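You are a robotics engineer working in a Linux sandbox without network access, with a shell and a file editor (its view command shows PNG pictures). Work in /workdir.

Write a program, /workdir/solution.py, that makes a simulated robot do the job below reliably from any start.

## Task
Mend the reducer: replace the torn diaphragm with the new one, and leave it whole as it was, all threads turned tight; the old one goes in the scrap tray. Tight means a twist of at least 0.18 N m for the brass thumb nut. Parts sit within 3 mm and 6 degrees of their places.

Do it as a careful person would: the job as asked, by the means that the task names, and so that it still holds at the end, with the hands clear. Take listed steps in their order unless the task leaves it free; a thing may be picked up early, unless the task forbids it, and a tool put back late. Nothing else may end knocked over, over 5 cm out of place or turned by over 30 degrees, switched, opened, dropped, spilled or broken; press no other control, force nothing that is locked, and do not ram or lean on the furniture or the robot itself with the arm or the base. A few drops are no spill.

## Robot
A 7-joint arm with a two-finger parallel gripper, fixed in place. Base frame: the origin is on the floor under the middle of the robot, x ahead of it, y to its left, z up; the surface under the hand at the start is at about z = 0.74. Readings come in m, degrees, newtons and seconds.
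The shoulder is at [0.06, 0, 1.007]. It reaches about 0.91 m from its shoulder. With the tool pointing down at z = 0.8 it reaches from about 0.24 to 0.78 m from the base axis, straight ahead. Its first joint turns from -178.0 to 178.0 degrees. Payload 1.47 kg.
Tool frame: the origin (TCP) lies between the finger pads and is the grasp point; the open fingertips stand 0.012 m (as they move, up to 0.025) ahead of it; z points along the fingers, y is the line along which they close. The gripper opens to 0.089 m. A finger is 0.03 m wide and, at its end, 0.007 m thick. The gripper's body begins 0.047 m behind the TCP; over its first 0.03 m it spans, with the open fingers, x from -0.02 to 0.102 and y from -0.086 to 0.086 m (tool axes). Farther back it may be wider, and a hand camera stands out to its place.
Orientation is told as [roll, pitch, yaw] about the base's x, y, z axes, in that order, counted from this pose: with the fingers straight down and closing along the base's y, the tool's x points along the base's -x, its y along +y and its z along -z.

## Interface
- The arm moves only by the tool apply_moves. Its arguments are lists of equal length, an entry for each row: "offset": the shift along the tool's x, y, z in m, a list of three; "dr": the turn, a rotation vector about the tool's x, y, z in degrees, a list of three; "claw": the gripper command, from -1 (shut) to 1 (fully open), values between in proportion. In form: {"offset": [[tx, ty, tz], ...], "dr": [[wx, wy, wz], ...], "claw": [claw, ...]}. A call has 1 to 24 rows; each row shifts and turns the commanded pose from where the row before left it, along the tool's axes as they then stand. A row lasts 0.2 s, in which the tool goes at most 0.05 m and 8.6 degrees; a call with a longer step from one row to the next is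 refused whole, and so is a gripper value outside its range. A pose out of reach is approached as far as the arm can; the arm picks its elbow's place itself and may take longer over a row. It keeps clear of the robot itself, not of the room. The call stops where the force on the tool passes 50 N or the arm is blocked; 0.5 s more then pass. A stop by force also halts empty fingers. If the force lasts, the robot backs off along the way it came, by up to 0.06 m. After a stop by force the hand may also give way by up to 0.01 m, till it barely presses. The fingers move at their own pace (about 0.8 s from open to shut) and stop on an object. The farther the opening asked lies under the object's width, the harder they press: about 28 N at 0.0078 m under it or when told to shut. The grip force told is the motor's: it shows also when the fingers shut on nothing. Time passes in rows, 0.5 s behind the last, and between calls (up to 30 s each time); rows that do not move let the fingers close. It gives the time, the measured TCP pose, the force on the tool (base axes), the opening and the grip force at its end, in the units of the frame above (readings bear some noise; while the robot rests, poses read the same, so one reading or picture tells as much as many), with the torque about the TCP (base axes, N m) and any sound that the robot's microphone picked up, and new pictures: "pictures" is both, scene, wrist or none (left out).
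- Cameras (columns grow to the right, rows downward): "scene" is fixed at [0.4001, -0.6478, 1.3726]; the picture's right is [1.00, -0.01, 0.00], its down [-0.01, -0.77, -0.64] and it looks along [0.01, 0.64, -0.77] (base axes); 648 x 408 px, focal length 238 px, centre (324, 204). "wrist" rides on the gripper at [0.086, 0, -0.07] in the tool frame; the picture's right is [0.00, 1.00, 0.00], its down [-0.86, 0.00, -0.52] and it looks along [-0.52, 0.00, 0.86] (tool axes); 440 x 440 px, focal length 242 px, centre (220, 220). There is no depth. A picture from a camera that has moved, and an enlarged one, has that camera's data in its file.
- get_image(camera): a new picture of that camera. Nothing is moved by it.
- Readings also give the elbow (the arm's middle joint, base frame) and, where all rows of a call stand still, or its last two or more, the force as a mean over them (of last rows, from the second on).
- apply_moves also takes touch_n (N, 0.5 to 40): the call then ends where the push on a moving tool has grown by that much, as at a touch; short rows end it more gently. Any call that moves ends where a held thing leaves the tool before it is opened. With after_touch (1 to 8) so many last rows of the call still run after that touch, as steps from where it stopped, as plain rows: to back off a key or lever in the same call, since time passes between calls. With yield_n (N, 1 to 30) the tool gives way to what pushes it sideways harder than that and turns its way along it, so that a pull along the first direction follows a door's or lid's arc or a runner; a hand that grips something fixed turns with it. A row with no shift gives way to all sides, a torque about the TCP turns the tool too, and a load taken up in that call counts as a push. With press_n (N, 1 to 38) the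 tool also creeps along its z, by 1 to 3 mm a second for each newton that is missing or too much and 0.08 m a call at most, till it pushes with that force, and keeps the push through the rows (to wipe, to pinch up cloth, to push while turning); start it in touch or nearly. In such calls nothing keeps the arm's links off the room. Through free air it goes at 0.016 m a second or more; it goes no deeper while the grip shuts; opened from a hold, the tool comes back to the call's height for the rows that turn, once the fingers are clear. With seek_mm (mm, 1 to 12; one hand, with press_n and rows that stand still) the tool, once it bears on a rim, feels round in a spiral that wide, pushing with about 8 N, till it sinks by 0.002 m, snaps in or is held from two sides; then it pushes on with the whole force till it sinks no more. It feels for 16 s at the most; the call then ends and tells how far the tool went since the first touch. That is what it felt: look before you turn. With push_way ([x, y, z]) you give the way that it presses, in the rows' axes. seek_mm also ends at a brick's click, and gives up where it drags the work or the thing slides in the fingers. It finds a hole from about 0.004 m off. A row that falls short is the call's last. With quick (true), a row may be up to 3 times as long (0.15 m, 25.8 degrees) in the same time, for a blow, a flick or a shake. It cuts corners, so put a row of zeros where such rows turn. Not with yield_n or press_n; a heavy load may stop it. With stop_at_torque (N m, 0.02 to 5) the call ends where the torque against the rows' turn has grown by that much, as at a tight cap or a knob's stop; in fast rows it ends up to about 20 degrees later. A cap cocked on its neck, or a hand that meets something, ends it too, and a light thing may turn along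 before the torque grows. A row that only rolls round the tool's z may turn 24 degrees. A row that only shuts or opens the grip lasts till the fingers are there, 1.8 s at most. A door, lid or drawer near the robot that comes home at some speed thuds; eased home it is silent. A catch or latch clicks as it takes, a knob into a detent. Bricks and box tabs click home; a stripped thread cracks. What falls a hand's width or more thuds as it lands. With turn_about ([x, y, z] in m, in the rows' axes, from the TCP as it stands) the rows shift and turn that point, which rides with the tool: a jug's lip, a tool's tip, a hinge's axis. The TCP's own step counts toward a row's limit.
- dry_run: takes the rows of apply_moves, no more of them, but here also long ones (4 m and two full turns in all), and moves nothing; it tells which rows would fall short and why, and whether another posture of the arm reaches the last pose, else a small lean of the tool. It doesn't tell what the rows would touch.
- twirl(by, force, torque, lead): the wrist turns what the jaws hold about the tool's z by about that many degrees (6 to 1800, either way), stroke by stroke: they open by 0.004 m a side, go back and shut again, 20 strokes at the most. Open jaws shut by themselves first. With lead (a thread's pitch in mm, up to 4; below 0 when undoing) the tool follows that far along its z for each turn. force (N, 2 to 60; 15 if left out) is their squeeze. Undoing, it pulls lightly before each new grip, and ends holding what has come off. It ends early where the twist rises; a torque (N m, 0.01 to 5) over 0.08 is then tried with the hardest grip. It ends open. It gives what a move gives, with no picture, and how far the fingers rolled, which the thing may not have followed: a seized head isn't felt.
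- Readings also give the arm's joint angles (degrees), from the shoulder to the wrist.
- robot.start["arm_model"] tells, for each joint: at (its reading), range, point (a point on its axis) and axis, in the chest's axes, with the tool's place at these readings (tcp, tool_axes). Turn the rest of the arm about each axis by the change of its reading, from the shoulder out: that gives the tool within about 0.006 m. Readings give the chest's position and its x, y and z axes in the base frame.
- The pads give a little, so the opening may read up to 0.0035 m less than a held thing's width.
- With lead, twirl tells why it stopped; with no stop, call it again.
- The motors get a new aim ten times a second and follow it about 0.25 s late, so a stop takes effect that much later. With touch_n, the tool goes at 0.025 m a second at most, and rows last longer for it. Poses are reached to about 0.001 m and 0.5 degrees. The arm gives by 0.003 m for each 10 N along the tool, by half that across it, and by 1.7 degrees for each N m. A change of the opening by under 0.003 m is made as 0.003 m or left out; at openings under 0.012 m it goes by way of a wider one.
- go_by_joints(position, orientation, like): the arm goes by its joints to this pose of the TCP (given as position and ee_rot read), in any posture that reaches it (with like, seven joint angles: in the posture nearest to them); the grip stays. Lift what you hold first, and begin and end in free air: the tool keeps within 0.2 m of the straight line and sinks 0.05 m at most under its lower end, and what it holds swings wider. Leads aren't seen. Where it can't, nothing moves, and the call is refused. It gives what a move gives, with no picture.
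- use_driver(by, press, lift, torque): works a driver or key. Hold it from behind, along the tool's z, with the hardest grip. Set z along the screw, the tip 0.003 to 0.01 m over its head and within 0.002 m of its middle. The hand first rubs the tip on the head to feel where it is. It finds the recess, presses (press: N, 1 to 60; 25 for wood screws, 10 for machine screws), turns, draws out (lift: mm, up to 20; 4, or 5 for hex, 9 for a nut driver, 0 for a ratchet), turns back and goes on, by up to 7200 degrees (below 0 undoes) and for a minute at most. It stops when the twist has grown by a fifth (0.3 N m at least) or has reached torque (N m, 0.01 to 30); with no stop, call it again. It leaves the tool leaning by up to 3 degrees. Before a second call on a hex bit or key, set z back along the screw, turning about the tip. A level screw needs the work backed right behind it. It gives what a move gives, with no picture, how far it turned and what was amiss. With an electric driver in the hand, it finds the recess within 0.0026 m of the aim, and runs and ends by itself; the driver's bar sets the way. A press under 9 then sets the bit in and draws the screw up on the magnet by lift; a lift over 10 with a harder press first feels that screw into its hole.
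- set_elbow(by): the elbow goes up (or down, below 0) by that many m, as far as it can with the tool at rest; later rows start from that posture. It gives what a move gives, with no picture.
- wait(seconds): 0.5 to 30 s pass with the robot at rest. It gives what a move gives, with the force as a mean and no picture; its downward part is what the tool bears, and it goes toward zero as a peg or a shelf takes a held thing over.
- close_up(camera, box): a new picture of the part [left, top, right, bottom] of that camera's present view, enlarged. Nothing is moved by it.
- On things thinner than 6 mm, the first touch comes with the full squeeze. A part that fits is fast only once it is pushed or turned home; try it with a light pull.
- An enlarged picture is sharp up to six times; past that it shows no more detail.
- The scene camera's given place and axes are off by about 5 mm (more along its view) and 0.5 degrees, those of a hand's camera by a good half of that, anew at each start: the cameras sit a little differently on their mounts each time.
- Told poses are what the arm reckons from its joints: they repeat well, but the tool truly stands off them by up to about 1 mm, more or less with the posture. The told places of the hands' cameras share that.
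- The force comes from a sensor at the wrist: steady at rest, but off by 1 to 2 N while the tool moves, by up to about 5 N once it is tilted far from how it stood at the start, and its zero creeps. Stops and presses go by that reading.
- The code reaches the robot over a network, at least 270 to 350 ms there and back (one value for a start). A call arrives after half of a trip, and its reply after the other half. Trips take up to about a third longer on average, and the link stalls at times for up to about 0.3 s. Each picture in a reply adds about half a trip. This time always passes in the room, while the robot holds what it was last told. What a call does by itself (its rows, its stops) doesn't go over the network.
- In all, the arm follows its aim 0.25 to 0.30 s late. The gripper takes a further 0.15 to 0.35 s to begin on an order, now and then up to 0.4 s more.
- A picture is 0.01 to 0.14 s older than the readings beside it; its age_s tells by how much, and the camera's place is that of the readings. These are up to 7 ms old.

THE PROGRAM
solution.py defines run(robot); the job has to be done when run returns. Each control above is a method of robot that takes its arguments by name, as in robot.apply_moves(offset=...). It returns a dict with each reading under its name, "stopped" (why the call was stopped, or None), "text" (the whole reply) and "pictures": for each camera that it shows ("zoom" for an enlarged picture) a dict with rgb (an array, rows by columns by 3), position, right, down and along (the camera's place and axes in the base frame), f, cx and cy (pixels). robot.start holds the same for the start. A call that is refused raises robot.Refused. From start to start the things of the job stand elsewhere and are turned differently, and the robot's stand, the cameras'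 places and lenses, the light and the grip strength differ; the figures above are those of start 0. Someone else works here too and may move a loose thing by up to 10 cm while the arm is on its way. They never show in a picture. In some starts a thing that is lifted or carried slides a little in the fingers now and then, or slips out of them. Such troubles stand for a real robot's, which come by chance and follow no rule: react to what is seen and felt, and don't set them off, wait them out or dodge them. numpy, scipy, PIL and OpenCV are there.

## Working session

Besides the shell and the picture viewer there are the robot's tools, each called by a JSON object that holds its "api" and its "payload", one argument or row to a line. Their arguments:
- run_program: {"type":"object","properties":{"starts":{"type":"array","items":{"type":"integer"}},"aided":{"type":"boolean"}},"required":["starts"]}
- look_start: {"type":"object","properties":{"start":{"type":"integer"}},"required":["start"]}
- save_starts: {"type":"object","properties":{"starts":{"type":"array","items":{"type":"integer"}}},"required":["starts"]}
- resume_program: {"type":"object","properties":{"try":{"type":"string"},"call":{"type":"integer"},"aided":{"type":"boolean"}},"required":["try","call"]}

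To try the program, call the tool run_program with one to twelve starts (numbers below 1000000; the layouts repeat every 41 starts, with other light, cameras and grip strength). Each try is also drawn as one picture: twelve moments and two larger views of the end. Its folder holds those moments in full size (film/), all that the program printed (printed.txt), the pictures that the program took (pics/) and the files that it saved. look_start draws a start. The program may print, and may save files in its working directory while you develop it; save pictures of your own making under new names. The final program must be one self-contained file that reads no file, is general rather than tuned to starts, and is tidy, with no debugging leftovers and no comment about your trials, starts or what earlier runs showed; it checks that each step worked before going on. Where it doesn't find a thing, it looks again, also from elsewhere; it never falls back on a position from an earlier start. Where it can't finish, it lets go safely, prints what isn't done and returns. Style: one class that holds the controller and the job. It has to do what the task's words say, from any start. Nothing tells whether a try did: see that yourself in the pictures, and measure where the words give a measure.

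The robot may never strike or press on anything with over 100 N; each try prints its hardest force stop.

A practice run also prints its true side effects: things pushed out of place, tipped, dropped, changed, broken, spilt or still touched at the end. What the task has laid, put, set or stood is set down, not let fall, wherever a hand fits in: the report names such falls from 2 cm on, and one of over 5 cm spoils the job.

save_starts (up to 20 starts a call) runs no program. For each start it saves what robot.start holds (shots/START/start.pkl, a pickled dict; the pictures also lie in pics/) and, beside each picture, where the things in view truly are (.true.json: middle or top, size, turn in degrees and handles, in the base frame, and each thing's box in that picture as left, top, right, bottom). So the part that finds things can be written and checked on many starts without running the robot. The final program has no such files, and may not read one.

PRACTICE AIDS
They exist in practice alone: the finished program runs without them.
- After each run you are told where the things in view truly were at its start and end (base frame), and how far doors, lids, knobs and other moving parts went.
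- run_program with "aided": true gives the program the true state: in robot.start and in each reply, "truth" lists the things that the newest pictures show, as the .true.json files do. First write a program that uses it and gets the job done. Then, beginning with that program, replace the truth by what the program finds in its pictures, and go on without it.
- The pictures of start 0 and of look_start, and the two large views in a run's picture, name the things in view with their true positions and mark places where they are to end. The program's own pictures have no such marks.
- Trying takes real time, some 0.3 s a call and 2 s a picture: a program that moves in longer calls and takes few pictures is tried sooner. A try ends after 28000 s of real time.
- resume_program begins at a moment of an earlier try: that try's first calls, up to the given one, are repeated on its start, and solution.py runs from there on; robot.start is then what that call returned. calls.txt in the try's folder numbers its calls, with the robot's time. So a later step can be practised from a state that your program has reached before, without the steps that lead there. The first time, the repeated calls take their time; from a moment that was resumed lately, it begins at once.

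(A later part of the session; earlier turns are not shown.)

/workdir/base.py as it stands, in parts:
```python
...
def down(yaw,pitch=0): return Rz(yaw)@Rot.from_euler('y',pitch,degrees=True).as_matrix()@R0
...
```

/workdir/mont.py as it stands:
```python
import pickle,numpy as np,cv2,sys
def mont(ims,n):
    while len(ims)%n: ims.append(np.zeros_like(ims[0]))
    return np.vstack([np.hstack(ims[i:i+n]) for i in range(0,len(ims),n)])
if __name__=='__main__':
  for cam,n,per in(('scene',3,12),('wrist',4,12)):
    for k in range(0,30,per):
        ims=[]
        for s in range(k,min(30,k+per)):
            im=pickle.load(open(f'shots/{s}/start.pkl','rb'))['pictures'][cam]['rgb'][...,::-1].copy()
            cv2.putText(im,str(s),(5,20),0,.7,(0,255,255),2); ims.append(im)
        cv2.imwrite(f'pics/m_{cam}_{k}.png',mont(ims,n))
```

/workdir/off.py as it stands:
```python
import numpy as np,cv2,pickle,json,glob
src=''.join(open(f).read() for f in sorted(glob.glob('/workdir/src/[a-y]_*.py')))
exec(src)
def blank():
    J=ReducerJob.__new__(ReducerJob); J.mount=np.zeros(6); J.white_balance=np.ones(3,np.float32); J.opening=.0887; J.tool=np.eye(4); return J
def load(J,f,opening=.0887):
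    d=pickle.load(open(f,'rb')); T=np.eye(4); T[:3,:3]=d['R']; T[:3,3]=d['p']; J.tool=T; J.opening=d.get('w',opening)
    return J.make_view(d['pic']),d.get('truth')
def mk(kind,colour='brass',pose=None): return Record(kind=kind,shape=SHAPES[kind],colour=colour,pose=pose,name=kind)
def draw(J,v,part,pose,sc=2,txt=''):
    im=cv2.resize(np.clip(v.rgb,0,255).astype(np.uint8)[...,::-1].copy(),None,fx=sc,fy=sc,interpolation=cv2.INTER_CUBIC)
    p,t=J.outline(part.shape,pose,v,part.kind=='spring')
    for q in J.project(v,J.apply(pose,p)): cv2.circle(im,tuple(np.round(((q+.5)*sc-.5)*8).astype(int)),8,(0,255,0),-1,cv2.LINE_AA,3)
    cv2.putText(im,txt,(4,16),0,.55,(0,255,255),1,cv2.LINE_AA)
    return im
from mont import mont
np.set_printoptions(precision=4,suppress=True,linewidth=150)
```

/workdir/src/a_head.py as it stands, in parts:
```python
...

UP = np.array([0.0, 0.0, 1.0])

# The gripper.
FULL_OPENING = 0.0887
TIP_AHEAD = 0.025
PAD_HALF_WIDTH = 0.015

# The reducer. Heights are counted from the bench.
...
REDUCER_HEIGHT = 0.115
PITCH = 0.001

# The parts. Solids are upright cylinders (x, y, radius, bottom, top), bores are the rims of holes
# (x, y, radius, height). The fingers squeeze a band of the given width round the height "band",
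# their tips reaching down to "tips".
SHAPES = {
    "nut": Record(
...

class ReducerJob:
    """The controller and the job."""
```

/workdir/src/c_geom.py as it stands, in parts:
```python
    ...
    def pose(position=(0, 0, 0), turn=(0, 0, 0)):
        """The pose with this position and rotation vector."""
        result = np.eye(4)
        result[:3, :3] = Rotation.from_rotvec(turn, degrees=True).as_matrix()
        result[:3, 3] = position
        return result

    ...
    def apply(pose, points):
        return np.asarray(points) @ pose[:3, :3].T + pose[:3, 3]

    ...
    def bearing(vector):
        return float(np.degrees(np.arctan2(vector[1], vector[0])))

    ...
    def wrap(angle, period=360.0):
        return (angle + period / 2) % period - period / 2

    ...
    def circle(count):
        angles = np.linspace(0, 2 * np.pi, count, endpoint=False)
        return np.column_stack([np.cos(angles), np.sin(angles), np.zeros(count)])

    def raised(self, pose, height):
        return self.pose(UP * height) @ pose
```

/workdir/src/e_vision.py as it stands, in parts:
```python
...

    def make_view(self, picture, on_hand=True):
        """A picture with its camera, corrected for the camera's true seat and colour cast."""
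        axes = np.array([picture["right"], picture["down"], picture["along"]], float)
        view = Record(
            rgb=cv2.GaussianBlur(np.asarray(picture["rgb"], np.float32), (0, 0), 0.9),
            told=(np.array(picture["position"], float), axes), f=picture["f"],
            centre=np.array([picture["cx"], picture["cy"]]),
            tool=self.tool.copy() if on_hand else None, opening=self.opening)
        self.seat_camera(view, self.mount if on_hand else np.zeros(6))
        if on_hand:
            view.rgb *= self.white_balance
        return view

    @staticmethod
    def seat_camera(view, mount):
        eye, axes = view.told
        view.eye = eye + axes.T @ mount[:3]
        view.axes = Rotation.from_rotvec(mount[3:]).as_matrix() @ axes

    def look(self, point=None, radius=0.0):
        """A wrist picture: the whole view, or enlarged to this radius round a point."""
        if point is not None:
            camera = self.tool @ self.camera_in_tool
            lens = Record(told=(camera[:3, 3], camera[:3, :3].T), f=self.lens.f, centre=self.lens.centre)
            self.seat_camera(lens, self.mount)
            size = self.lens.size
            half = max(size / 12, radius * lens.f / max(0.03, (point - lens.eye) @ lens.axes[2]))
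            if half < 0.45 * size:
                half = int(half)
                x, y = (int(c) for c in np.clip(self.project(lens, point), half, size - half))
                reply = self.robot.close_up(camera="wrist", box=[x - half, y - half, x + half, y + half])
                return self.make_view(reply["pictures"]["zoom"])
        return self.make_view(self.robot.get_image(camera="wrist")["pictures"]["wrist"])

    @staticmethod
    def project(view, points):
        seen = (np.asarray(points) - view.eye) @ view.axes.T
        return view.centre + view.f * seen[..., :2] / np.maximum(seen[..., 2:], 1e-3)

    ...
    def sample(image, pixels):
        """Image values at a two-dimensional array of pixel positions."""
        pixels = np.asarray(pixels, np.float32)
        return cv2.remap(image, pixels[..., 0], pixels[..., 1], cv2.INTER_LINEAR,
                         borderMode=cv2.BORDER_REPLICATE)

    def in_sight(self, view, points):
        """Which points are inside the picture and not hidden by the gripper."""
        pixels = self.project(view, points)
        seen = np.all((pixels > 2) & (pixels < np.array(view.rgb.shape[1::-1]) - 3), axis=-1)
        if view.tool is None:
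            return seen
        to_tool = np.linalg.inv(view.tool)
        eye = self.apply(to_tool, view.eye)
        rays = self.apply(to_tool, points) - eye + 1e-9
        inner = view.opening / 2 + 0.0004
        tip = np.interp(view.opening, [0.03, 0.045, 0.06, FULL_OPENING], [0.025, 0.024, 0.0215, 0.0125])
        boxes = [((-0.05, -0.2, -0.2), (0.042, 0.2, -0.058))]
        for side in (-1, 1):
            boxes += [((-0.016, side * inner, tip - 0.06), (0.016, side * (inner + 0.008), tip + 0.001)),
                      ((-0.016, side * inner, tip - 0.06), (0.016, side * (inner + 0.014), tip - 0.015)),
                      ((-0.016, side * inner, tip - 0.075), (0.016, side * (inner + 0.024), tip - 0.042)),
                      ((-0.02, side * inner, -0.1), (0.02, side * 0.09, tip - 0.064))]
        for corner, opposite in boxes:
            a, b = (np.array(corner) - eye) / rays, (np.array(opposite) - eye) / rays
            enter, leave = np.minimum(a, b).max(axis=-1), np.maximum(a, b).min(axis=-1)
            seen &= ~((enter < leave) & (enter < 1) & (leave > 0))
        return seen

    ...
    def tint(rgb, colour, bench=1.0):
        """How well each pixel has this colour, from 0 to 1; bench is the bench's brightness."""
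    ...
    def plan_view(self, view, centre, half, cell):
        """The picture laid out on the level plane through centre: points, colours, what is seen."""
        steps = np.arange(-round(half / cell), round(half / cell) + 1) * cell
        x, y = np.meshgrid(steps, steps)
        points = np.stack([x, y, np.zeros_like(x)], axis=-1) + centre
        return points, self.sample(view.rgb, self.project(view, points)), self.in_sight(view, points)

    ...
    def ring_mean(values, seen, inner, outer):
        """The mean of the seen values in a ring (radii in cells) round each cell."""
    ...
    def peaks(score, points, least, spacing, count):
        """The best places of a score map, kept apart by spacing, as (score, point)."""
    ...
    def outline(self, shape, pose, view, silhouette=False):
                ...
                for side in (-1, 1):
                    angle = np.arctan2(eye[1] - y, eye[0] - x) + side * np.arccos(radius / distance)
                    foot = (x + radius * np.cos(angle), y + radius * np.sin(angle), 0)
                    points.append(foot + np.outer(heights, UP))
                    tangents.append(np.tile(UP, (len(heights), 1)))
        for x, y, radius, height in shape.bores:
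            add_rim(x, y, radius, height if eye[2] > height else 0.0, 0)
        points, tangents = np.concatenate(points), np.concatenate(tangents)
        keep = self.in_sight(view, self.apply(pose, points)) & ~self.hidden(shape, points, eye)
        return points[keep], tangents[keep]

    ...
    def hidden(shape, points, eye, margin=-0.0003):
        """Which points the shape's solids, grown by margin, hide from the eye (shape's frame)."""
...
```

View /workdir/pics/a.png

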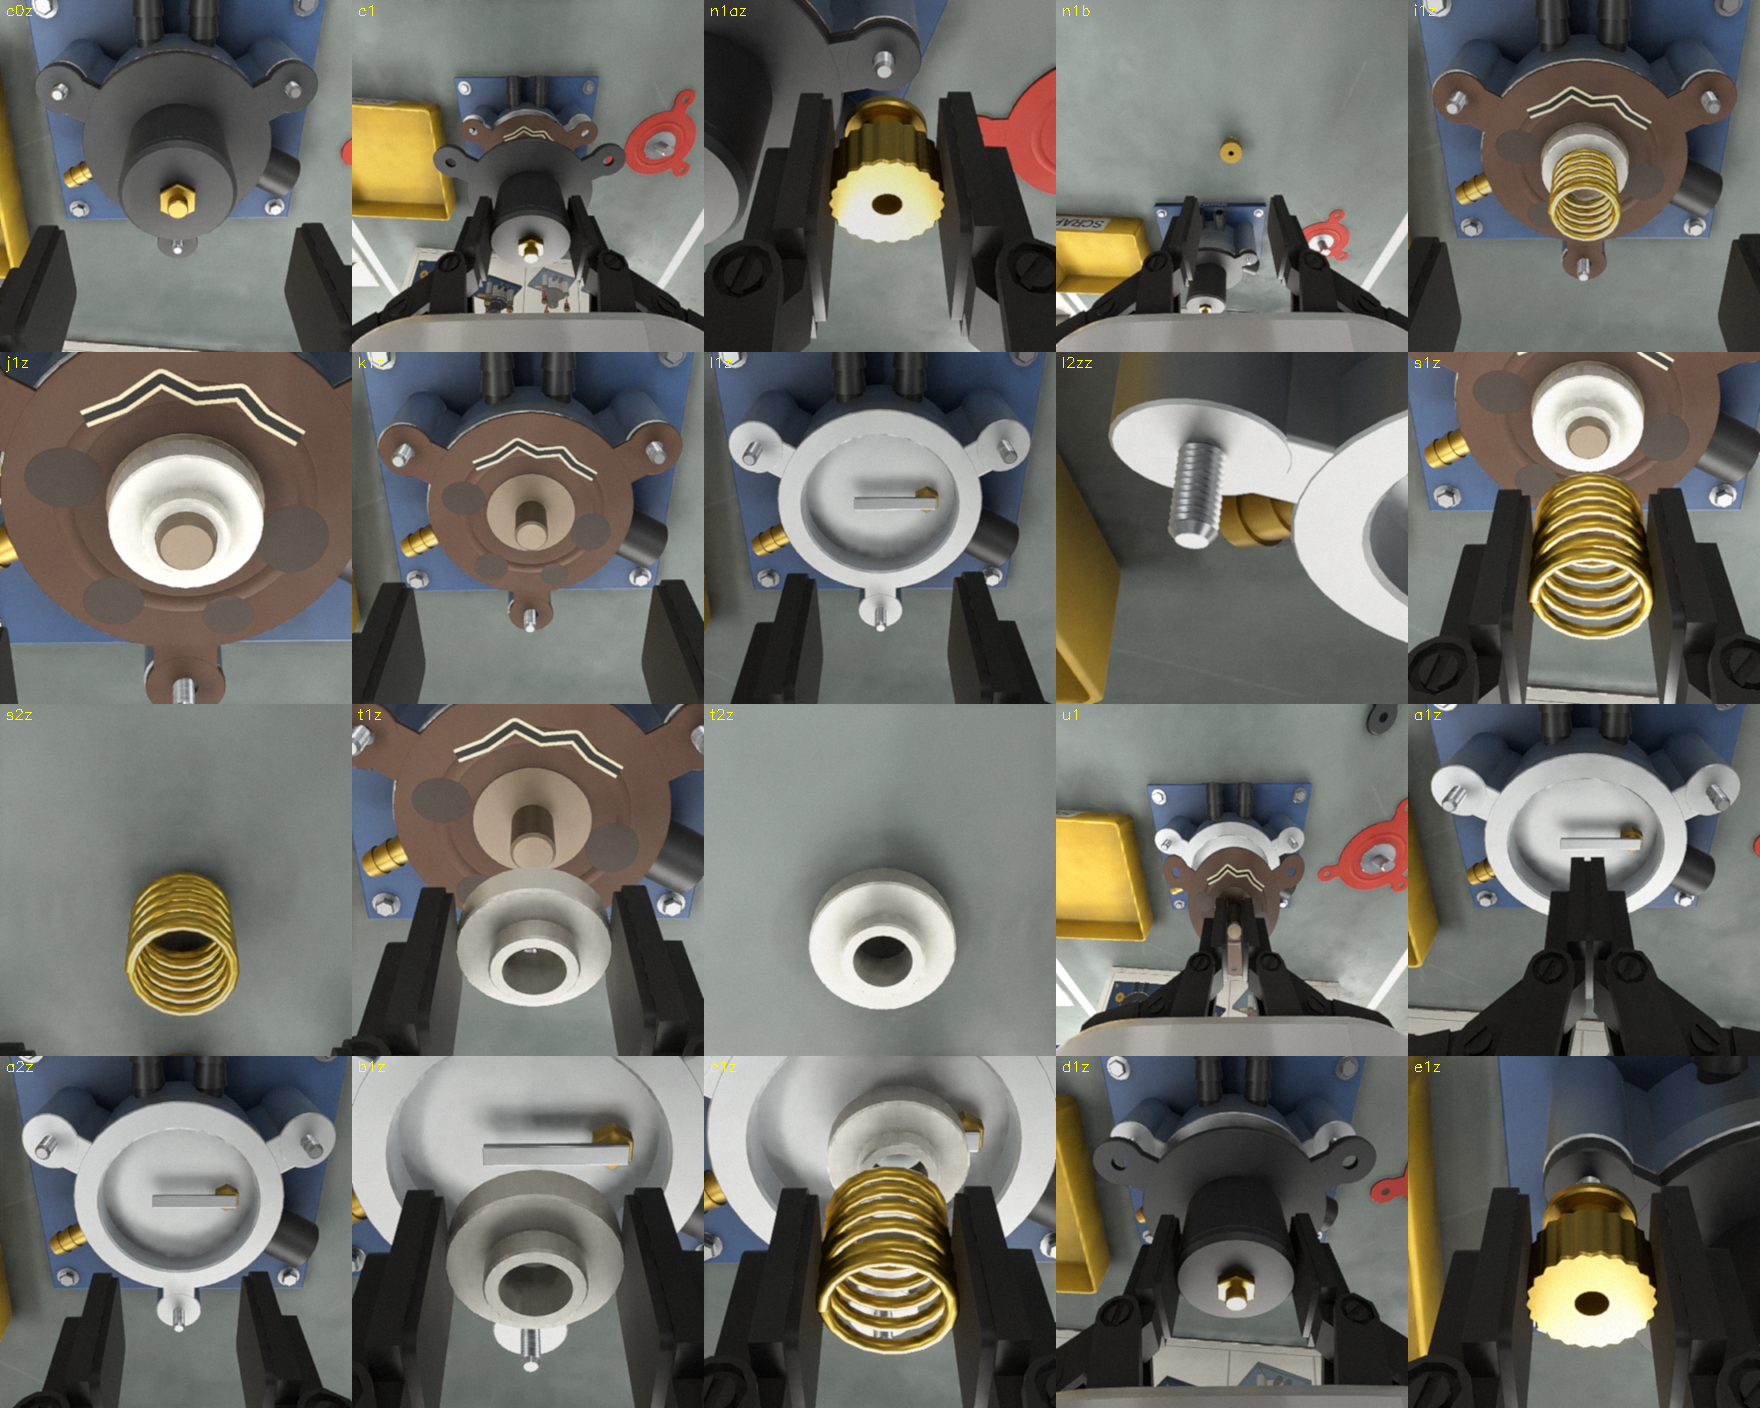

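```bash
cd /workdir && python3 - <<'E'
import pickle,json,glob,numpy as np
for s in range(0,30,3):
    d=pickle.load(open(f'shots/{s}/start.pkl','rb'))
    t=json.load(open(glob.glob(f'shots/{s}/pics/*scene.true.json')[0]))
    t=t if isinstance(t,list) else t.get('things',t)
    w=d['pictures']['wrist']; sc=d['pictures']['scene']
    print(s,d['position'],d['chest position'],[ (x['name'][:5],x.get('foot_top_z')) for x in t if x['name'] in('diaphragm','reducer cover')],round(w['f']),np.round(np.array(w['position'])-d['position'],4),np.round(sc['position'],2),round(sc['f']))
print(d['arm_model']); print(w.keys(),w['position'],w['right'],w['cx'])
print(t[:2]); print({x['name'] for x in t})
E
head -c 1500 runs/012_start2/log.txt
```

```text
0 [0.3568, -0.053, 1.1214] [-0.0001, -0.0, 1.0071] [('diaph', [0.74, 0.762]), ('reduc', [0.8, 0.855])] 242 [-0.0841 -0.0001  0.0709] [ 0.4  -0.65  1.37] 238
3 [0.371, -0.2764, 1.099] [-0.0001, 0.0001, 1.0068] [('diaph', [0.74, 0.762]), ('reduc', [0.8, 0.855])] 242 [-0.0839 -0.0003  0.0707] [ 0.4  -0.65  1.37] 236
6 [0.3911, -0.1777, 1.0679] [-0.0, -0.0, 1.0071] [('diaph', [0.74, 0.762]), ('reduc', [0.8, 0.855])] 242 [-0.0843  0.      0.0706] [ 0.22 -0.5   1.37] 217
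9 [0.4008, -0.2309, 1.0703] [-0.0001, -0.0, 1.0069] [('diaph', [0.74, 0.762]), ('reduc', [0.8, 0.855])] 242 [-0.0839  0.0002  0.0707] [0.05 0.65 1.53] 255
12 [0.3771, 0.1056, 1.1406] [-0.0, -0.0001, 1.0067] [('diaph', [0.74, 0.762]), ('reduc', [0.8, 0.855])] 242 [-0.0841  0.      0.0705] [ 0.4  -0.65  1.37] 278
15 [0.0233, 0.3786, 1.0336] [-0.0, 0.0, 1.0071] [('diaph', [0.74, 0.762]), ('reduc', [0.8, 0.855])] 242 [-0.084  -0.0001  0.0709] [0.4  0.65 1.37] 284
18 [0.4149, -0.205, 1.0332] [0.0001, 0.0, 1.0069] [('diaph', [0.74, 0.762]), ('reduc', [0.8, 0.855])] 242 [-0.084   0.0001  0.0706] [0.22 0.5  1.53] 298
21 [0.4095, -0.2158, 1.0528] [-0.0001, 0.0001, 1.007] [('diaph', [0.74, 0.762]), ('reduc', [0.8, 0.855])] 242 [-0.0841 -0.0002  0.0705] [0.22 0.5  1.37] 320
24 [0.4259, -0.1088, 1.0305] [-0.0, -0.0, 1.0068] [('diaph', [0.74, 0.762]), ('reduc', [0.8, 0.855])] 242 [-0.084   0.0003  0.0704] [ 0.22 -0.65  1.37] 252
27 [0.2765, 0.3056, 1.0515] [-0.0, 0.0001, 1.007] [('diaph', [0.74, 0.762]), ('reduc', [0.8, 0.855])] 242 [-0.0841 -0.0003  0.0706] [ 0.22 -0.65  1.37] 282
{'at': [54.26, -20.38, 0.36, 123.42, 0.14, 76.94, -125.4], 'range': [[-175.0, 175.0], [-116.0, 118.0], [-175.0, 175.0], [-3.0, 181.0], [-175.0, 175.0], [-95.0, 178.0], [-175.0, 175.0]], 'point': [[0.06, 0.0, 0.0], [0.06, 0.0, 0.0], [0.0004, -0.0828, 0.2747], [0.0289, -0.0427, 0.2929], [0.2323, 0.2436, 0.2912], [0.2323, 0.2436, 0.2912], [0.2763, 0.3055, 0.1942]], 'axis': [[0.0, 0.0, 1.0], [-0.8117, 0.584, 0.0], [-0.2034, -0.2827, 0.9374], [-0.8152, 0.5792, -0.0022], [0.5647, 0.7939, -0.2255], [-0.8148, 0.5797, 0.0002], [0.0001, 0.0005, -1.0]], 'slides': [False, False, False, False, False, False, False], 'tcp': [0.2764, 0.3056, 0.0444], 'tool_axes': [[-1.0, 0.0004, -0.0001], [0.0004, 1.0, 0.0005], [0.0001, 0.0005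, -1.0]]}
dict_keys(['position', 'right', 'down', 'along', 'f', 'cx', 'cy', 'age_s', 'rgb']) [0.1924 0.3053 1.1221] [7.e-04 1.e+00 2.e-04] 220.0
[{'name': 'diaphragm', 'centre': [0.52, 0.345, 0.751], 'size': [0.127, 0.118, 0.022], 'yaw': 134.0, 'tilt': 0, 'foot_top_z': [0.74, 0.762], 'box': [220, 183, 249, 200]}, {'name': 'reducer cover', 'centre': [0.673, 0.2, 0.827], 'size': [0.127, 0.118, 0.055], 'yaw': -90.0, 'tilt': 0, 'foot_top_z': [0.8, 0.855], 'box': [261, 169, 293, 193]}]
{'diaphragm', 'torn diaphragm', 'reducer cover', 'brass thumb nut'}
go [0.63  0.052 0.89 ] t 6.5 p [0.6301, 0.0516, 0.8896] rot [-0.2, 0.1, -179.8] F [0.1, 0.1, -0.2] M [-0.02, 0.0, 0.0] w 0.0402 g 0.0 stop  {}
go [0.63  0.052 0.837] t 9.6 p [0.6302, 0.0509, 0.8371] rot [0.0, -0.2, 179.7] F [0.4, 0.0, 0.1] M [0.0, 0.05, 0.0] w 0.0402 g 0.0 stop  {}
grip t 11.0 p [0.6298, 0.051, 0.8369] rot [0.0, -0.2, 179.7] F [0.1, 0.0, 0.2] M [0.21, 0.1, -0.02] w 0.0257 g 27.6 stop  {}
S -2 1 {} -178.4 -0.1 -0.09 [0.12, -0.21, -0.11] 0.0257 [-88.0]  []
S -2 1 {} -176.6 -0.08 -0.05 [0.16, -0.2, -0.1] 0.0257 [-86.0]  []
S -2 1 {} -174.4 -0.09 0.09 [0.26, -0.17, -0.04] 0.0257 [-84.0]  []
S -2 1 {} -172.5 -0.07 -0.07 [0.12, 0.03, 0.07] 0.0257 [-82.0]  []
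S -2 1 {} -170.3 -0.04 -0.07 [0.04, 0.01, -0.02] 0.0257 [-80.0]  []
S -2 1 {} -168.5 -0.02 0.05 [0.24, -0.33, 0.02] 0.0257 [-78.0]  []
S -10 2 {} -158.4 0.0 0.03 [0.22, -0.29, 0.0] 0.0257 [-68.0]  []
S -10 2 {} -148.4 -0.02 0.01 [0.08, -0.04, 0.0] 0.0257 [-58.0]  []
S -10 2 {} -138.2 -0.01 0.02 [0.18, -0.11, 0.17] 0.0257 [-48.0]  []
S -48 4 {} -90.1 0.0 0.01 [1.94, -1.29, 0.28] 0.0257 [0.0]  []
S 60 4 {} -150.4 0.02 -0.02 [0.3, -0.31, -0.07] 0.0257 [-60.0]  []
S 4 2 {} -154.4 0.02 0.01 [0.07, -0.21, 0.02] 0.0257 [-64.0]  []
S 4 2 {} -158.3 0.02 -0.01 [-0.03, 0.14, 0.11] 0.0257 [-68.0]  []
S 4 2 {} -162.4 0.02 0.02 [0.04, 0.16, -0.07] 0.0257 [-72.0]  []
S 4 2 {} -166.2 0.06 0.04 [0.04, 0.05, 0.23] 0.0257 [-76.0]  []
S 4 2 {} -170.1 0.04 0.0 [0.13, 0.21, -0.21] 0.0257 [-80.0]  []
S 4 2 {} -174.0 -0.1 0.01 [0.18, 
```

```bash
cd /workdir && cat > t_col.py <<'E'
from off import *
def feats(c,bench):
    r,g,b=c+6; return '%5.2f %5.2f %4.2f'%((r-g)/(r+g),(g-b)/(g+b),c.mean()/bench)
for s in (0,8,15,5,27,3):
    J=blank(); v,tr=load(J,f'runs/011_start{s}/v1.pkl')
    t=[t for t in tr if t['name']=='reducer cover'][0]; a=t['yaw']+90
    nuts=[t['centre'] for t in tr if 'thumb' in t['name']]
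    base=J.pose([*np.mean(nuts,0)[:2],.74],UP*a)
    P,C,S=J.plan_view(v,base[:3,3],.3,.005); bc=np.median(C[S],0); wb=bc.mean()/bc
    def at(p): return feats(J.sample(v.rgb,J.project(v,J.apply(base,p))[None,None])[0,0]*wb,bc.mean())
    print(s,bc.round(),'nut',at([.068,0,.09]),'| tower',at([0,.016,.103]),'| disc',at([0,-.036,.065]),'| plate',at([.06,.035,.006]))
J=blank()
for f,pts in (('009_start2/t2z',[(220,60),(170,320),(230,220)]),('009_start2/k1z',[(400,400),(120,200),(180,190),(225,228),(150,110)]),('009_start2/s2z',[(220,60),(228,284),(228,232)])):
    v,tr=load(J,f'runs/{f}.pkl'); bc=v.rgb[pts[0][1],pts[0][0]] if 'k1' not in f else v.rgb[400,220]; print(f,bc.round(),[feats(v.rgb[y,x]*bc.mean()/bc,bc.mean()) for x,y in pts[1:]])
E
python3 t_col.py; python3 t_cal.py | awk 'NR%4==1 || NR%4==2'
```

```text
0 [122. 120.  99.] nut  0.13  0.34 0.79 | tower  0.01 -0.04 0.55 | disc  0.01 -0.04 0.50 | plate -0.12 -0.18 0.51
8 [123. 124. 111.] nut  0.12  0.28 0.76 | tower  0.02 -0.04 0.54 | disc  0.01 -0.04 0.49 | plate -0.10 -0.18 0.42
15 [98. 99. 91.] nut  0.06  0.07 0.83 | tower  0.00 -0.03 0.58 | disc  0.01 -0.04 0.56 | plate -0.10 -0.17 0.51
5 [123. 129. 123.] nut  0.06  0.06 0.85 | tower  0.02 -0.02 0.57 | disc  0.02 -0.03 0.58 | plate -0.11 -0.17 0.46
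27 [91. 97. 91.] nut  0.10  0.18 0.92 | tower  0.01 -0.05 0.53 | disc  0.01 -0.05 0.49 | plate -0.10 -0.18 0.50
3 [ 97. 107. 101.] nut  0.05  0.02 0.75 | tower  0.00 -0.03 0.56 | disc  0.00 -0.04 0.45 | plate -0.11 -0.18 0.51
009_start2/t2z [142. 150. 145.] [' 0.03  0.00 1.58', ' 0.03  0.02 0.71']
009_start2/k1z [124. 131. 127.] [' 0.14  0.06 0.76', ' 0.08  0.05 1.23', ' 0.08  0.05 1.33', ' 0.14  0.06 0.76']
009_start2/s2z [122. 128. 123.] [' 0.12  0.28 0.37', ' 0.11  0.36 0.81']
0 mount [ 0.7  0.7 -4.5] [ 0.22  0.29 -0.17] base [ 0.2 -0.4  1.2] [-0.126 -0.     0.   ] rms 0.20 within 0.15 share 0.40
0 mount [ 0.7  0.6 -3. ] [ 0.24  0.29 -0.18] base [ 0.2 -0.4  1.3] [-0.129 -0.008 -0.   ] rms 0.20 within 0.15 share 0.40
8 mount [ 0.1 -0.4 -0.9] [-0.22 -0.01  0.19] base [-0.7  0.3 -0.4] [-0.115 -0.    -0.   ] rms 0.19 within 0.08 share 0.55
8 mount [ 0.1 -0.5  0.2] [-0.21 -0.01  0.18] base [-0.7  0.3 -0.4] [-0.124 -0.006 -0.   ] rms 0.18 within 0.08 share 0.55
15 mount [ 2.6 -2.6 -4.9] [ 0.05  0.18 -0.07] base [ 0.1 -0.9 -0.6] [-0.167 -0.    -0.   ] rms 0.17 within 0.12 share 0.40
15 mount [ 2.6 -2.6 -3.6] [ 0.06  0.18 -0.07] base [ 0.1 -0.9 -0.5] [-0.173 -0.007 -0.   ] rms 0.17 within 0.13 share 0.40
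5 mount [ 0.9 -2.5 -5.9] [-0.05  0.16 -0.1 ] base [-0.  -0.5 -0.1] [-0.312 -0.    -0.   ] rms 0.21 within 0.17 share 0.38
5 mount [ 0.9 -2.5 -4.2] [-0.04  0.16 -0.11] base [-0.1 -0.5 -0. ] [-0.315 -0.009 -0.   ] rms 0.21 within 0.17 share 0.38
27 mount [ 1.2 -3.  -6.5] [ 0.27 -0.2   0.12] base [ 0.5 -0.   0.3] [ 0.05 -0.   -0.  ] rms 0.20 within 0.15 share 0.40
27 mount [ 1.2 -3.  -4.6] [ 0.27 -0.2   0.11] base [ 0.5 -0.   0.4] [ 0.042 -0.01  -0.   ] rms 0.20 within 0.15 share 0.40
3 mount [-1.9 -2.4 -8.2] [-0.03  0.19 -0.09] base [-0.4 -0.   0.4] [-0.079 -0.    -0.   ] rms 0.25 within 0.21 share 0.28
3 mount [-1.8 -2.4 -5.4] [-0.02  0.2  -0.1 ] base [-0.4 -0.   0.6] [-0.086 -0.014 -0.   ] rms 0.25 within 0.21 share 0.28
```

```bash
cd /workdir && python3 - <<'E'
import re
p='src/a_head.py'; s=open(p).read()
s=s.replace('''# The gripper.
FULL_OPENING = 0.0887
TIP_AHEAD = 0.025
PAD_HALF_WIDTH = 0.015
''','''NOMINAL_BENCH = 0.74

# The gripper and the arm.
FULL_OPENING = 0.0887
TIP_AHEAD = 0.025
PAD_HALF_WIDTH = 0.015
FINGER_PLAY = 0.009
WRIST_BEHIND = 0.247
WRIST_ASIDE = 0.076
WRIST_REACH = 0.635
SIDE_GIVE = 0.00015
''').replace('''UP = np.array([0.0, 0.0, 1.0])

NOM''','''UP = np.array([0.0, 0.0, 1.0])
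NOM''').replace('''PITCH = 0.001
''','''PITCH = 0.001
TRAY_SIDE = 0.165
TRAY_FLOOR = 0.004
TRAY_HEIGHT = 0.035
MAP_CELL = 0.005
''').replace('''class ReducerJob:
''','''class Setback(Trouble):
    """A step went wrong in a way that another attempt may mend."""


class ReducerJob:
''')
open(p,'w').write(s)
p='src/e_vision.py'; s=open(p).read()
a=s.index('    def make_view'); b=s.index('    @staticmethod\n    def project')
s=s[:a]+'''    def make_view(self, picture, on_hand=True):
        """A picture with its camera, corrected for the camera's true seat and colour cast."""
        axes = np.array([picture["right"], picture["down"], picture["along"]], float)
        view = Record(
            rgb=cv2.GaussianBlur(np.asarray(picture["rgb"], np.float32), (0, 0), 0.9),
            told=(np.array(picture["position"], float), axes, picture["f"]),
            centre=np.array([picture["cx"], picture["cy"]]) - 0.5,
            tool=self.tool if on_hand else None, opening=self.opening,
            load=self.held and (self.held.shape, self.tool @ self.in_hand))
        self.seat_camera(view, self.mount if on_hand else np.zeros(7))
        if on_hand:
            view.rgb *= self.white_balance
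        return view

    @staticmethod
    def seat_camera(view, mount):
        """Apply the camera's errors to a view: a shift, a turn and a change of focal length."""
        eye, axes, f = view.told
        view.eye = eye + axes.T @ mount[:3]
        view.axes = Rotation.from_rotvec(mount[3:6]).as_matrix() @ axes
        view.f = f * (1 + mount[6])

    def look(self, point=None, radius=0.0):
        """A wrist picture: the whole view, or enlarged to this radius round a point."""
        if point is not None:
            whole, camera = self.robot.start["pictures"]["wrist"], self.tool @ self.camera_in_tool
            lens = Record(told=(camera[:3, 3], camera[:3, :3].T, whole["f"]), centre=(whole["cx"], whole["cy"]))
            self.seat_camera(lens, self.mount)
            size = len(whole["rgb"])
            half = int(max(size / 12 + 1, radius * lens.f / max(0.03, (point - lens.eye) @ lens.axes[2])))
            if half < 0.45 * size:
                x, y = (int(c) for c in np.clip(self.project(lens, point), half, size - half))
                reply = self.robot.close_up(camera="wrist", box=[x - half, y - half, x + half, y + half])
                return self.make_view(reply["pictures"]["zoom"])
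        return self.make_view(self.robot.get_image(camera="wrist")["pictures"]["wrist"])

'''+s[b:]
s=s.replace('''    def in_sight(self, view, points):
        """Which points are inside the picture and not hidden by the gripper."""''','''    def in_sight(self, view, points, shape=None):
        """Which points (of this shape) are in the picture and not hidden by the gripper or its load."""''')
s=s.replace('''        to_tool = np.linalg.inv(view.tool)
''','''        if view.load and view.load[0] is not shape:
            to_load = np.linalg.inv(view.load[1])
            seen &= ~self.hidden(view.load[0], self.apply(to_load, points), self.apply(to_load, view.eye), 0.0015)
        to_tool = np.linalg.inv(view.tool)
''')
s=s.replace("self.in_sight(view, self.apply(pose, points)) &","self.in_sight(view, self.apply(pose, points), shape) &")
open(p,'w').write(s)
p='off.py'; s=open(p).read()
s=s.replace("J.mount=np.zeros(6);","J.mount=np.zeros(7); J.held=None; J.bench=.74; J.shoulder=np.array([.06,0,1.007]); J.parts=[];")
open(p,'w').write(s)
E
cat > src/b_init.py <<'E'

    def __init__(self, robot):
        self.robot = robot
        self.claw = 1.0
        self.tool = self.opening = self.force = self.moment = None
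        self.note(robot.start)
        self.shoulder = np.add(robot.start["chest position"], robot.start["arm_model"]["point"][1])

        picture = robot.start["pictures"]["wrist"]
        camera = self.pose(picture["position"])
        camera[:3, :3] = np.transpose([picture["right"], picture["down"], picture["along"]])
        self.camera_in_tool = np.linalg.inv(self.tool) @ camera
        self.mount = np.zeros(7)
        self.white_balance = np.ones(3, np.float32)

        self.bench = NOMINAL_BENCH
        self.base = self.tray = self.ground = self.bare = self.brightness = None
        self.parts = []
        self.held = self.in_hand = None
E
cat > src/d_motion.py <<'E'

    # ---------------------------------------------------------------- the arm

    def outward(self, point):
        return self.bearing(np.asarray(point) - self.shoulder)

    def hand(self, position, heading, lean=0.0):
        """A tool pose: the camera's side towards heading, the fingers leaning that way from straight down."""
        return self.pose(position, UP * heading) @ self.pose(turn=(0, -lean, 0)) @ np.diag([1.0, -1.0, -1.0, 1.0])

    def heading(self, tool):
        """The tool's heading, taken within half a turn of the outward direction."""
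        outward = self.outward(tool[:3, 3])
        return outward + self.wrap(self.bearing(tool[:3, 1]) + 90 - outward)

    def reaches(self, tool):
        x, y, z = self.apply(np.linalg.inv(tool), self.shoulder)
        return np.hypot(np.hypot(x, y) - WRIST_ASIDE, z + WRIST_BEHIND) <= WRIST_REACH

    def note(self, reply):
        """Take over the readings of a reply."""
        self.tool = self.pose(reply["position"])
        self.tool[:3, :3] = Rotation.from_euler("xyz", reply["ee_rot"], degrees=True).as_matrix() * (-1, 1, -1)
        self.opening = reply["width"]
        self.force = np.array(reply.get("mean force") or reply["ft_force"])
        self.moment = np.array(reply["moment"])

    def follow(self, path, **options):
        """Move through these poses, one for each row. Tells whether the end was reached without a stop."""
        steps = [np.linalg.inv(a) @ b for a, b in zip([self.tool] + path, path)]
        for first in range(0, len(steps), 24):
            rows = steps[first:first + 24]
            reply = self.robot.apply_moves(
                offset=[row[:3, 3].round(6).tolist() for row in rows],
                dr=[Rotation.from_matrix(row[:3, :3]).as_rotvec(degrees=True).round(4).tolist() for row in rows],
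                claw=[self.claw] * len(rows), **options)
            self.note(reply)
            self.check_load(reply["stopped"])
            if reply["stopped"]:
                return False
        return True

    def check_load(self, stopped):
        """Raise a Setback if the held part has left the fingers."""
        if self.held and stopped:
            self.note(self.robot.wait(seconds=0.5))
        if self.held and self.opening < 0.6 * self.held.shape.width:
            part, self.held = self.held, None
            part.pose = self.tool @ self.in_hand
            raise Setback(f"the {part.name} slipped out of the fingers")

    def line(self, start, goal, step, turn=8.0):
        """The poses on the straight way from start to goal; the wrist never rolls through its limit."""
        first, last = self.heading(start), self.heading(goal)
        unturned = [self.pose(turn=-UP * angle)[:3, :3] @ end[:3, :3] for angle, end in ((first, start), (last, goal))]
        tip = Rotation.from_matrix(unturned[1] @ unturned[0].T).as_rotvec(degrees=True)
        shift = goal[:3, 3] - start[:3, 3]
        swing = np.hypot(abs(last - first) + abs(tip[2]), np.hypot(tip[0], tip[1]))
        count = int(max(np.linalg.norm(shift) / step, swing / turn)) + 1
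        path = []
        for share in np.arange(1, count + 1) / count:
            pose = self.pose(start[:3, 3] + share * shift, UP * (first + share * (last - first)))
            pose[:3, :3] = pose[:3, :3] @ self.pose(turn=share * tip)[:3, :3] @ unturned[0]
            path.append(pose)
        return path

    def move(self, goal, step=0.02, **options):
        return self.follow(self.line(self.tool, goal, step), **options)

    def settle(self, goal, within=0.0003):
        """Go to a pose nearby and correct what the arm misses it by."""
        for _ in range(5):
            miss = np.linalg.inv(self.tool) @ goal
            if np.linalg.norm(miss[:3, 3]) < within and Rotation.from_matrix(miss[:3, :3]).magnitude() < 0.006:
                return
            self.move(goal, 0.008)

    def overhead(self, tool):
        """The pose, raised till fingers and load pass over the reducer."""
        lowest = self.apply(tool, [(x, 0, TIP_AHEAD) for x in (-PAD_HALF_WIDTH, PAD_HALF_WIDTH)])[:, 2].min()
        if self.held:
            rim = self.circle(8) * self.held.shape.radius
            lowest = min(lowest, self.apply(tool @ self.in_hand, rim)[:, 2].min())
        return self.raised(tool, max(0.0, self.bench + REDUCER_HEIGHT + 0.012 - lowest))

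    def travel(self, goal):
        """Go up, across and down to goal."""
        corners = [self.tool, self.overhead(self.tool), self.overhead(goal), goal]
        path = []
        for start, end in zip(corners, corners[1:]):
            if not np.allclose(start, end, atol=0.002):
                path += self.line(start, end, 0.025 if self.held else 0.035) + [end]
        if path and not self.follow(path[:-1]):
            raise Setback("the arm was stopped on its way")

    def set_opening(self, width):
        self.claw = float(np.clip(2 * width / FULL_OPENING - 1, -1, 1))
        self.follow([self.tool])

    def feel(self):
        """The steady force on the tool."""
        self.follow([self.tool] * 2)
        return self.force

    def vantage(self, point, distance, heading=None, lean=20.0):
        """A tool pose from which the wrist camera sees point, clear of the fingers and their load."""
        aside = np.radians(5 if self.held else 23)
        ahead = self.camera_in_tool[:3, 3] + distance * np.array([-np.sin(aside), 0, np.cos(aside)])
        for more in range(0, 46, 3):
            tool = self.hand(point, self.outward(point) if heading is None else heading, lean + more)
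            tool = self.overhead(tool @ self.pose(-ahead))
            if self.reaches(tool):
                break
        return tool
E
cat > t_coarse.py <<'E'
from off import *
ims=[]
for s in range(30):
    d=pickle.load(open(f'shots/{s}/start.pkl','rb'))
    t=json.load(open(glob.glob(f'shots/{s}/pics/*scene.true.json')[0])); t=t if isinstance(t,list) else t['things']
    J=blank(); v=J.make_view(d['pictures']['scene'],False)
    c=[x for x in t if x['name']=='reducer cover']
    if c: c=c[0]; a=np.radians(c['yaw']+90); c=np.array(c['centre'][:2])-.0128*np.array([np.cos(a),np.sin(a)])
    else: c=np.zeros(2)
    print(s,[(round(sc,2),round(J.gap(p,c),3)) for sc,p in J.reducer_candidates(v)])
E
cat > src/g_find.py <<'E'

    # ---------------------------------------------------------------- the workplace

    def reducer_candidates(self, view):
        """Places within reach that look like a dark body on a blue plate with bare bench round it."""
        cell = 0.005
        points, colours, seen = self.plan_view(view, np.append(self.shoulder[:2], self.bench + 0.005), 0.95, cell)
        distance = np.linalg.norm(points[..., :2] - self.shoulder[:2], axis=-1)
        within = (distance > 0.35) & (distance < 0.8)
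        if not np.any(seen & within):
            return []
        usual = np.median(colours[seen & within], axis=0)
        blue = self.tint(colours * usual.mean() / usual, "blue")
        plate, round_it = (self.ring_mean(blue, seen, a / cell, b / cell) for a, b in ((0.045, 0.09), (0.115, 0.16)))
        return self.peaks((np.minimum(plate, 1.2 - plate) - 2 * round_it) * within, points, 0.04, 0.15, 3)
E
python3 t_coarse.py
```

```text
0 [(0.47, 0.016), (0.06, 1.375), (0.05, 1.143)]
1 [(0.35, 0.025)]
2 [(0.31, 0.011), (0.06, 0.561)]
3 [(0.34, 0.011)]
4 [(0.23, 0.005), (0.19, 0.735)]
5 [(0.31, 0.007), (0.17, 0.853), (0.07, 0.729)]
6 [(0.44, 0.009), (0.13, 0.738), (0.12, 0.544)]
7 [(0.34, 0.007), (0.19, 0.867), (0.09, 0.717)]
8 [(0.42, 0.007)]
9 [(0.24, 0.011), (0.22, 0.862), (0.12, 0.721)]
10 [(0.25, 0.016), (0.18, 0.724)]
11 [(0.46, 0.014)]
12 [(0.35, 0.027)]
13 [(0.4, 0.009), (0.06, 0.548)]
14 [(0.36, 0.025)]
15 [(0.41, 0.007), (0.21, 0.836), (0.06, 0.686)]
16 [(0.53, 0.004), (0.15, 0.548), (0.14, 0.738)]
17 [(0.42, 0.009), (0.14, 0.544)]
18 [(0.27, 0.007), (0.18, 0.847), (0.1, 0.705)]
19 [(0.47, 0.016), (0.25, 0.828)]
20 [(0.34, 0.014), (0.11, 0.705)]
21 [(0.31, 0.005), (0.17, 0.729)]
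22 [(0.27, 0.827), (0.15, 0.011), (0.09, 0.68)]
23 [(0.31, 0.01), (0.17, 0.727)]
24 [(0.5, 0.02)]
25 [(0.35, 0.015), (0.05, 0.556)]
26 [(0.52, 0.004), (0.14, 0.548), (0.05, 0.715)]
27 [(0.37, 0.014), (0.09, 0.832), (0.04, 0.685)]
28 [(0.36, 0.011)]
29 [(0.38, 0.007), (0.16, 0.859), (0.09, 0.157)]
```

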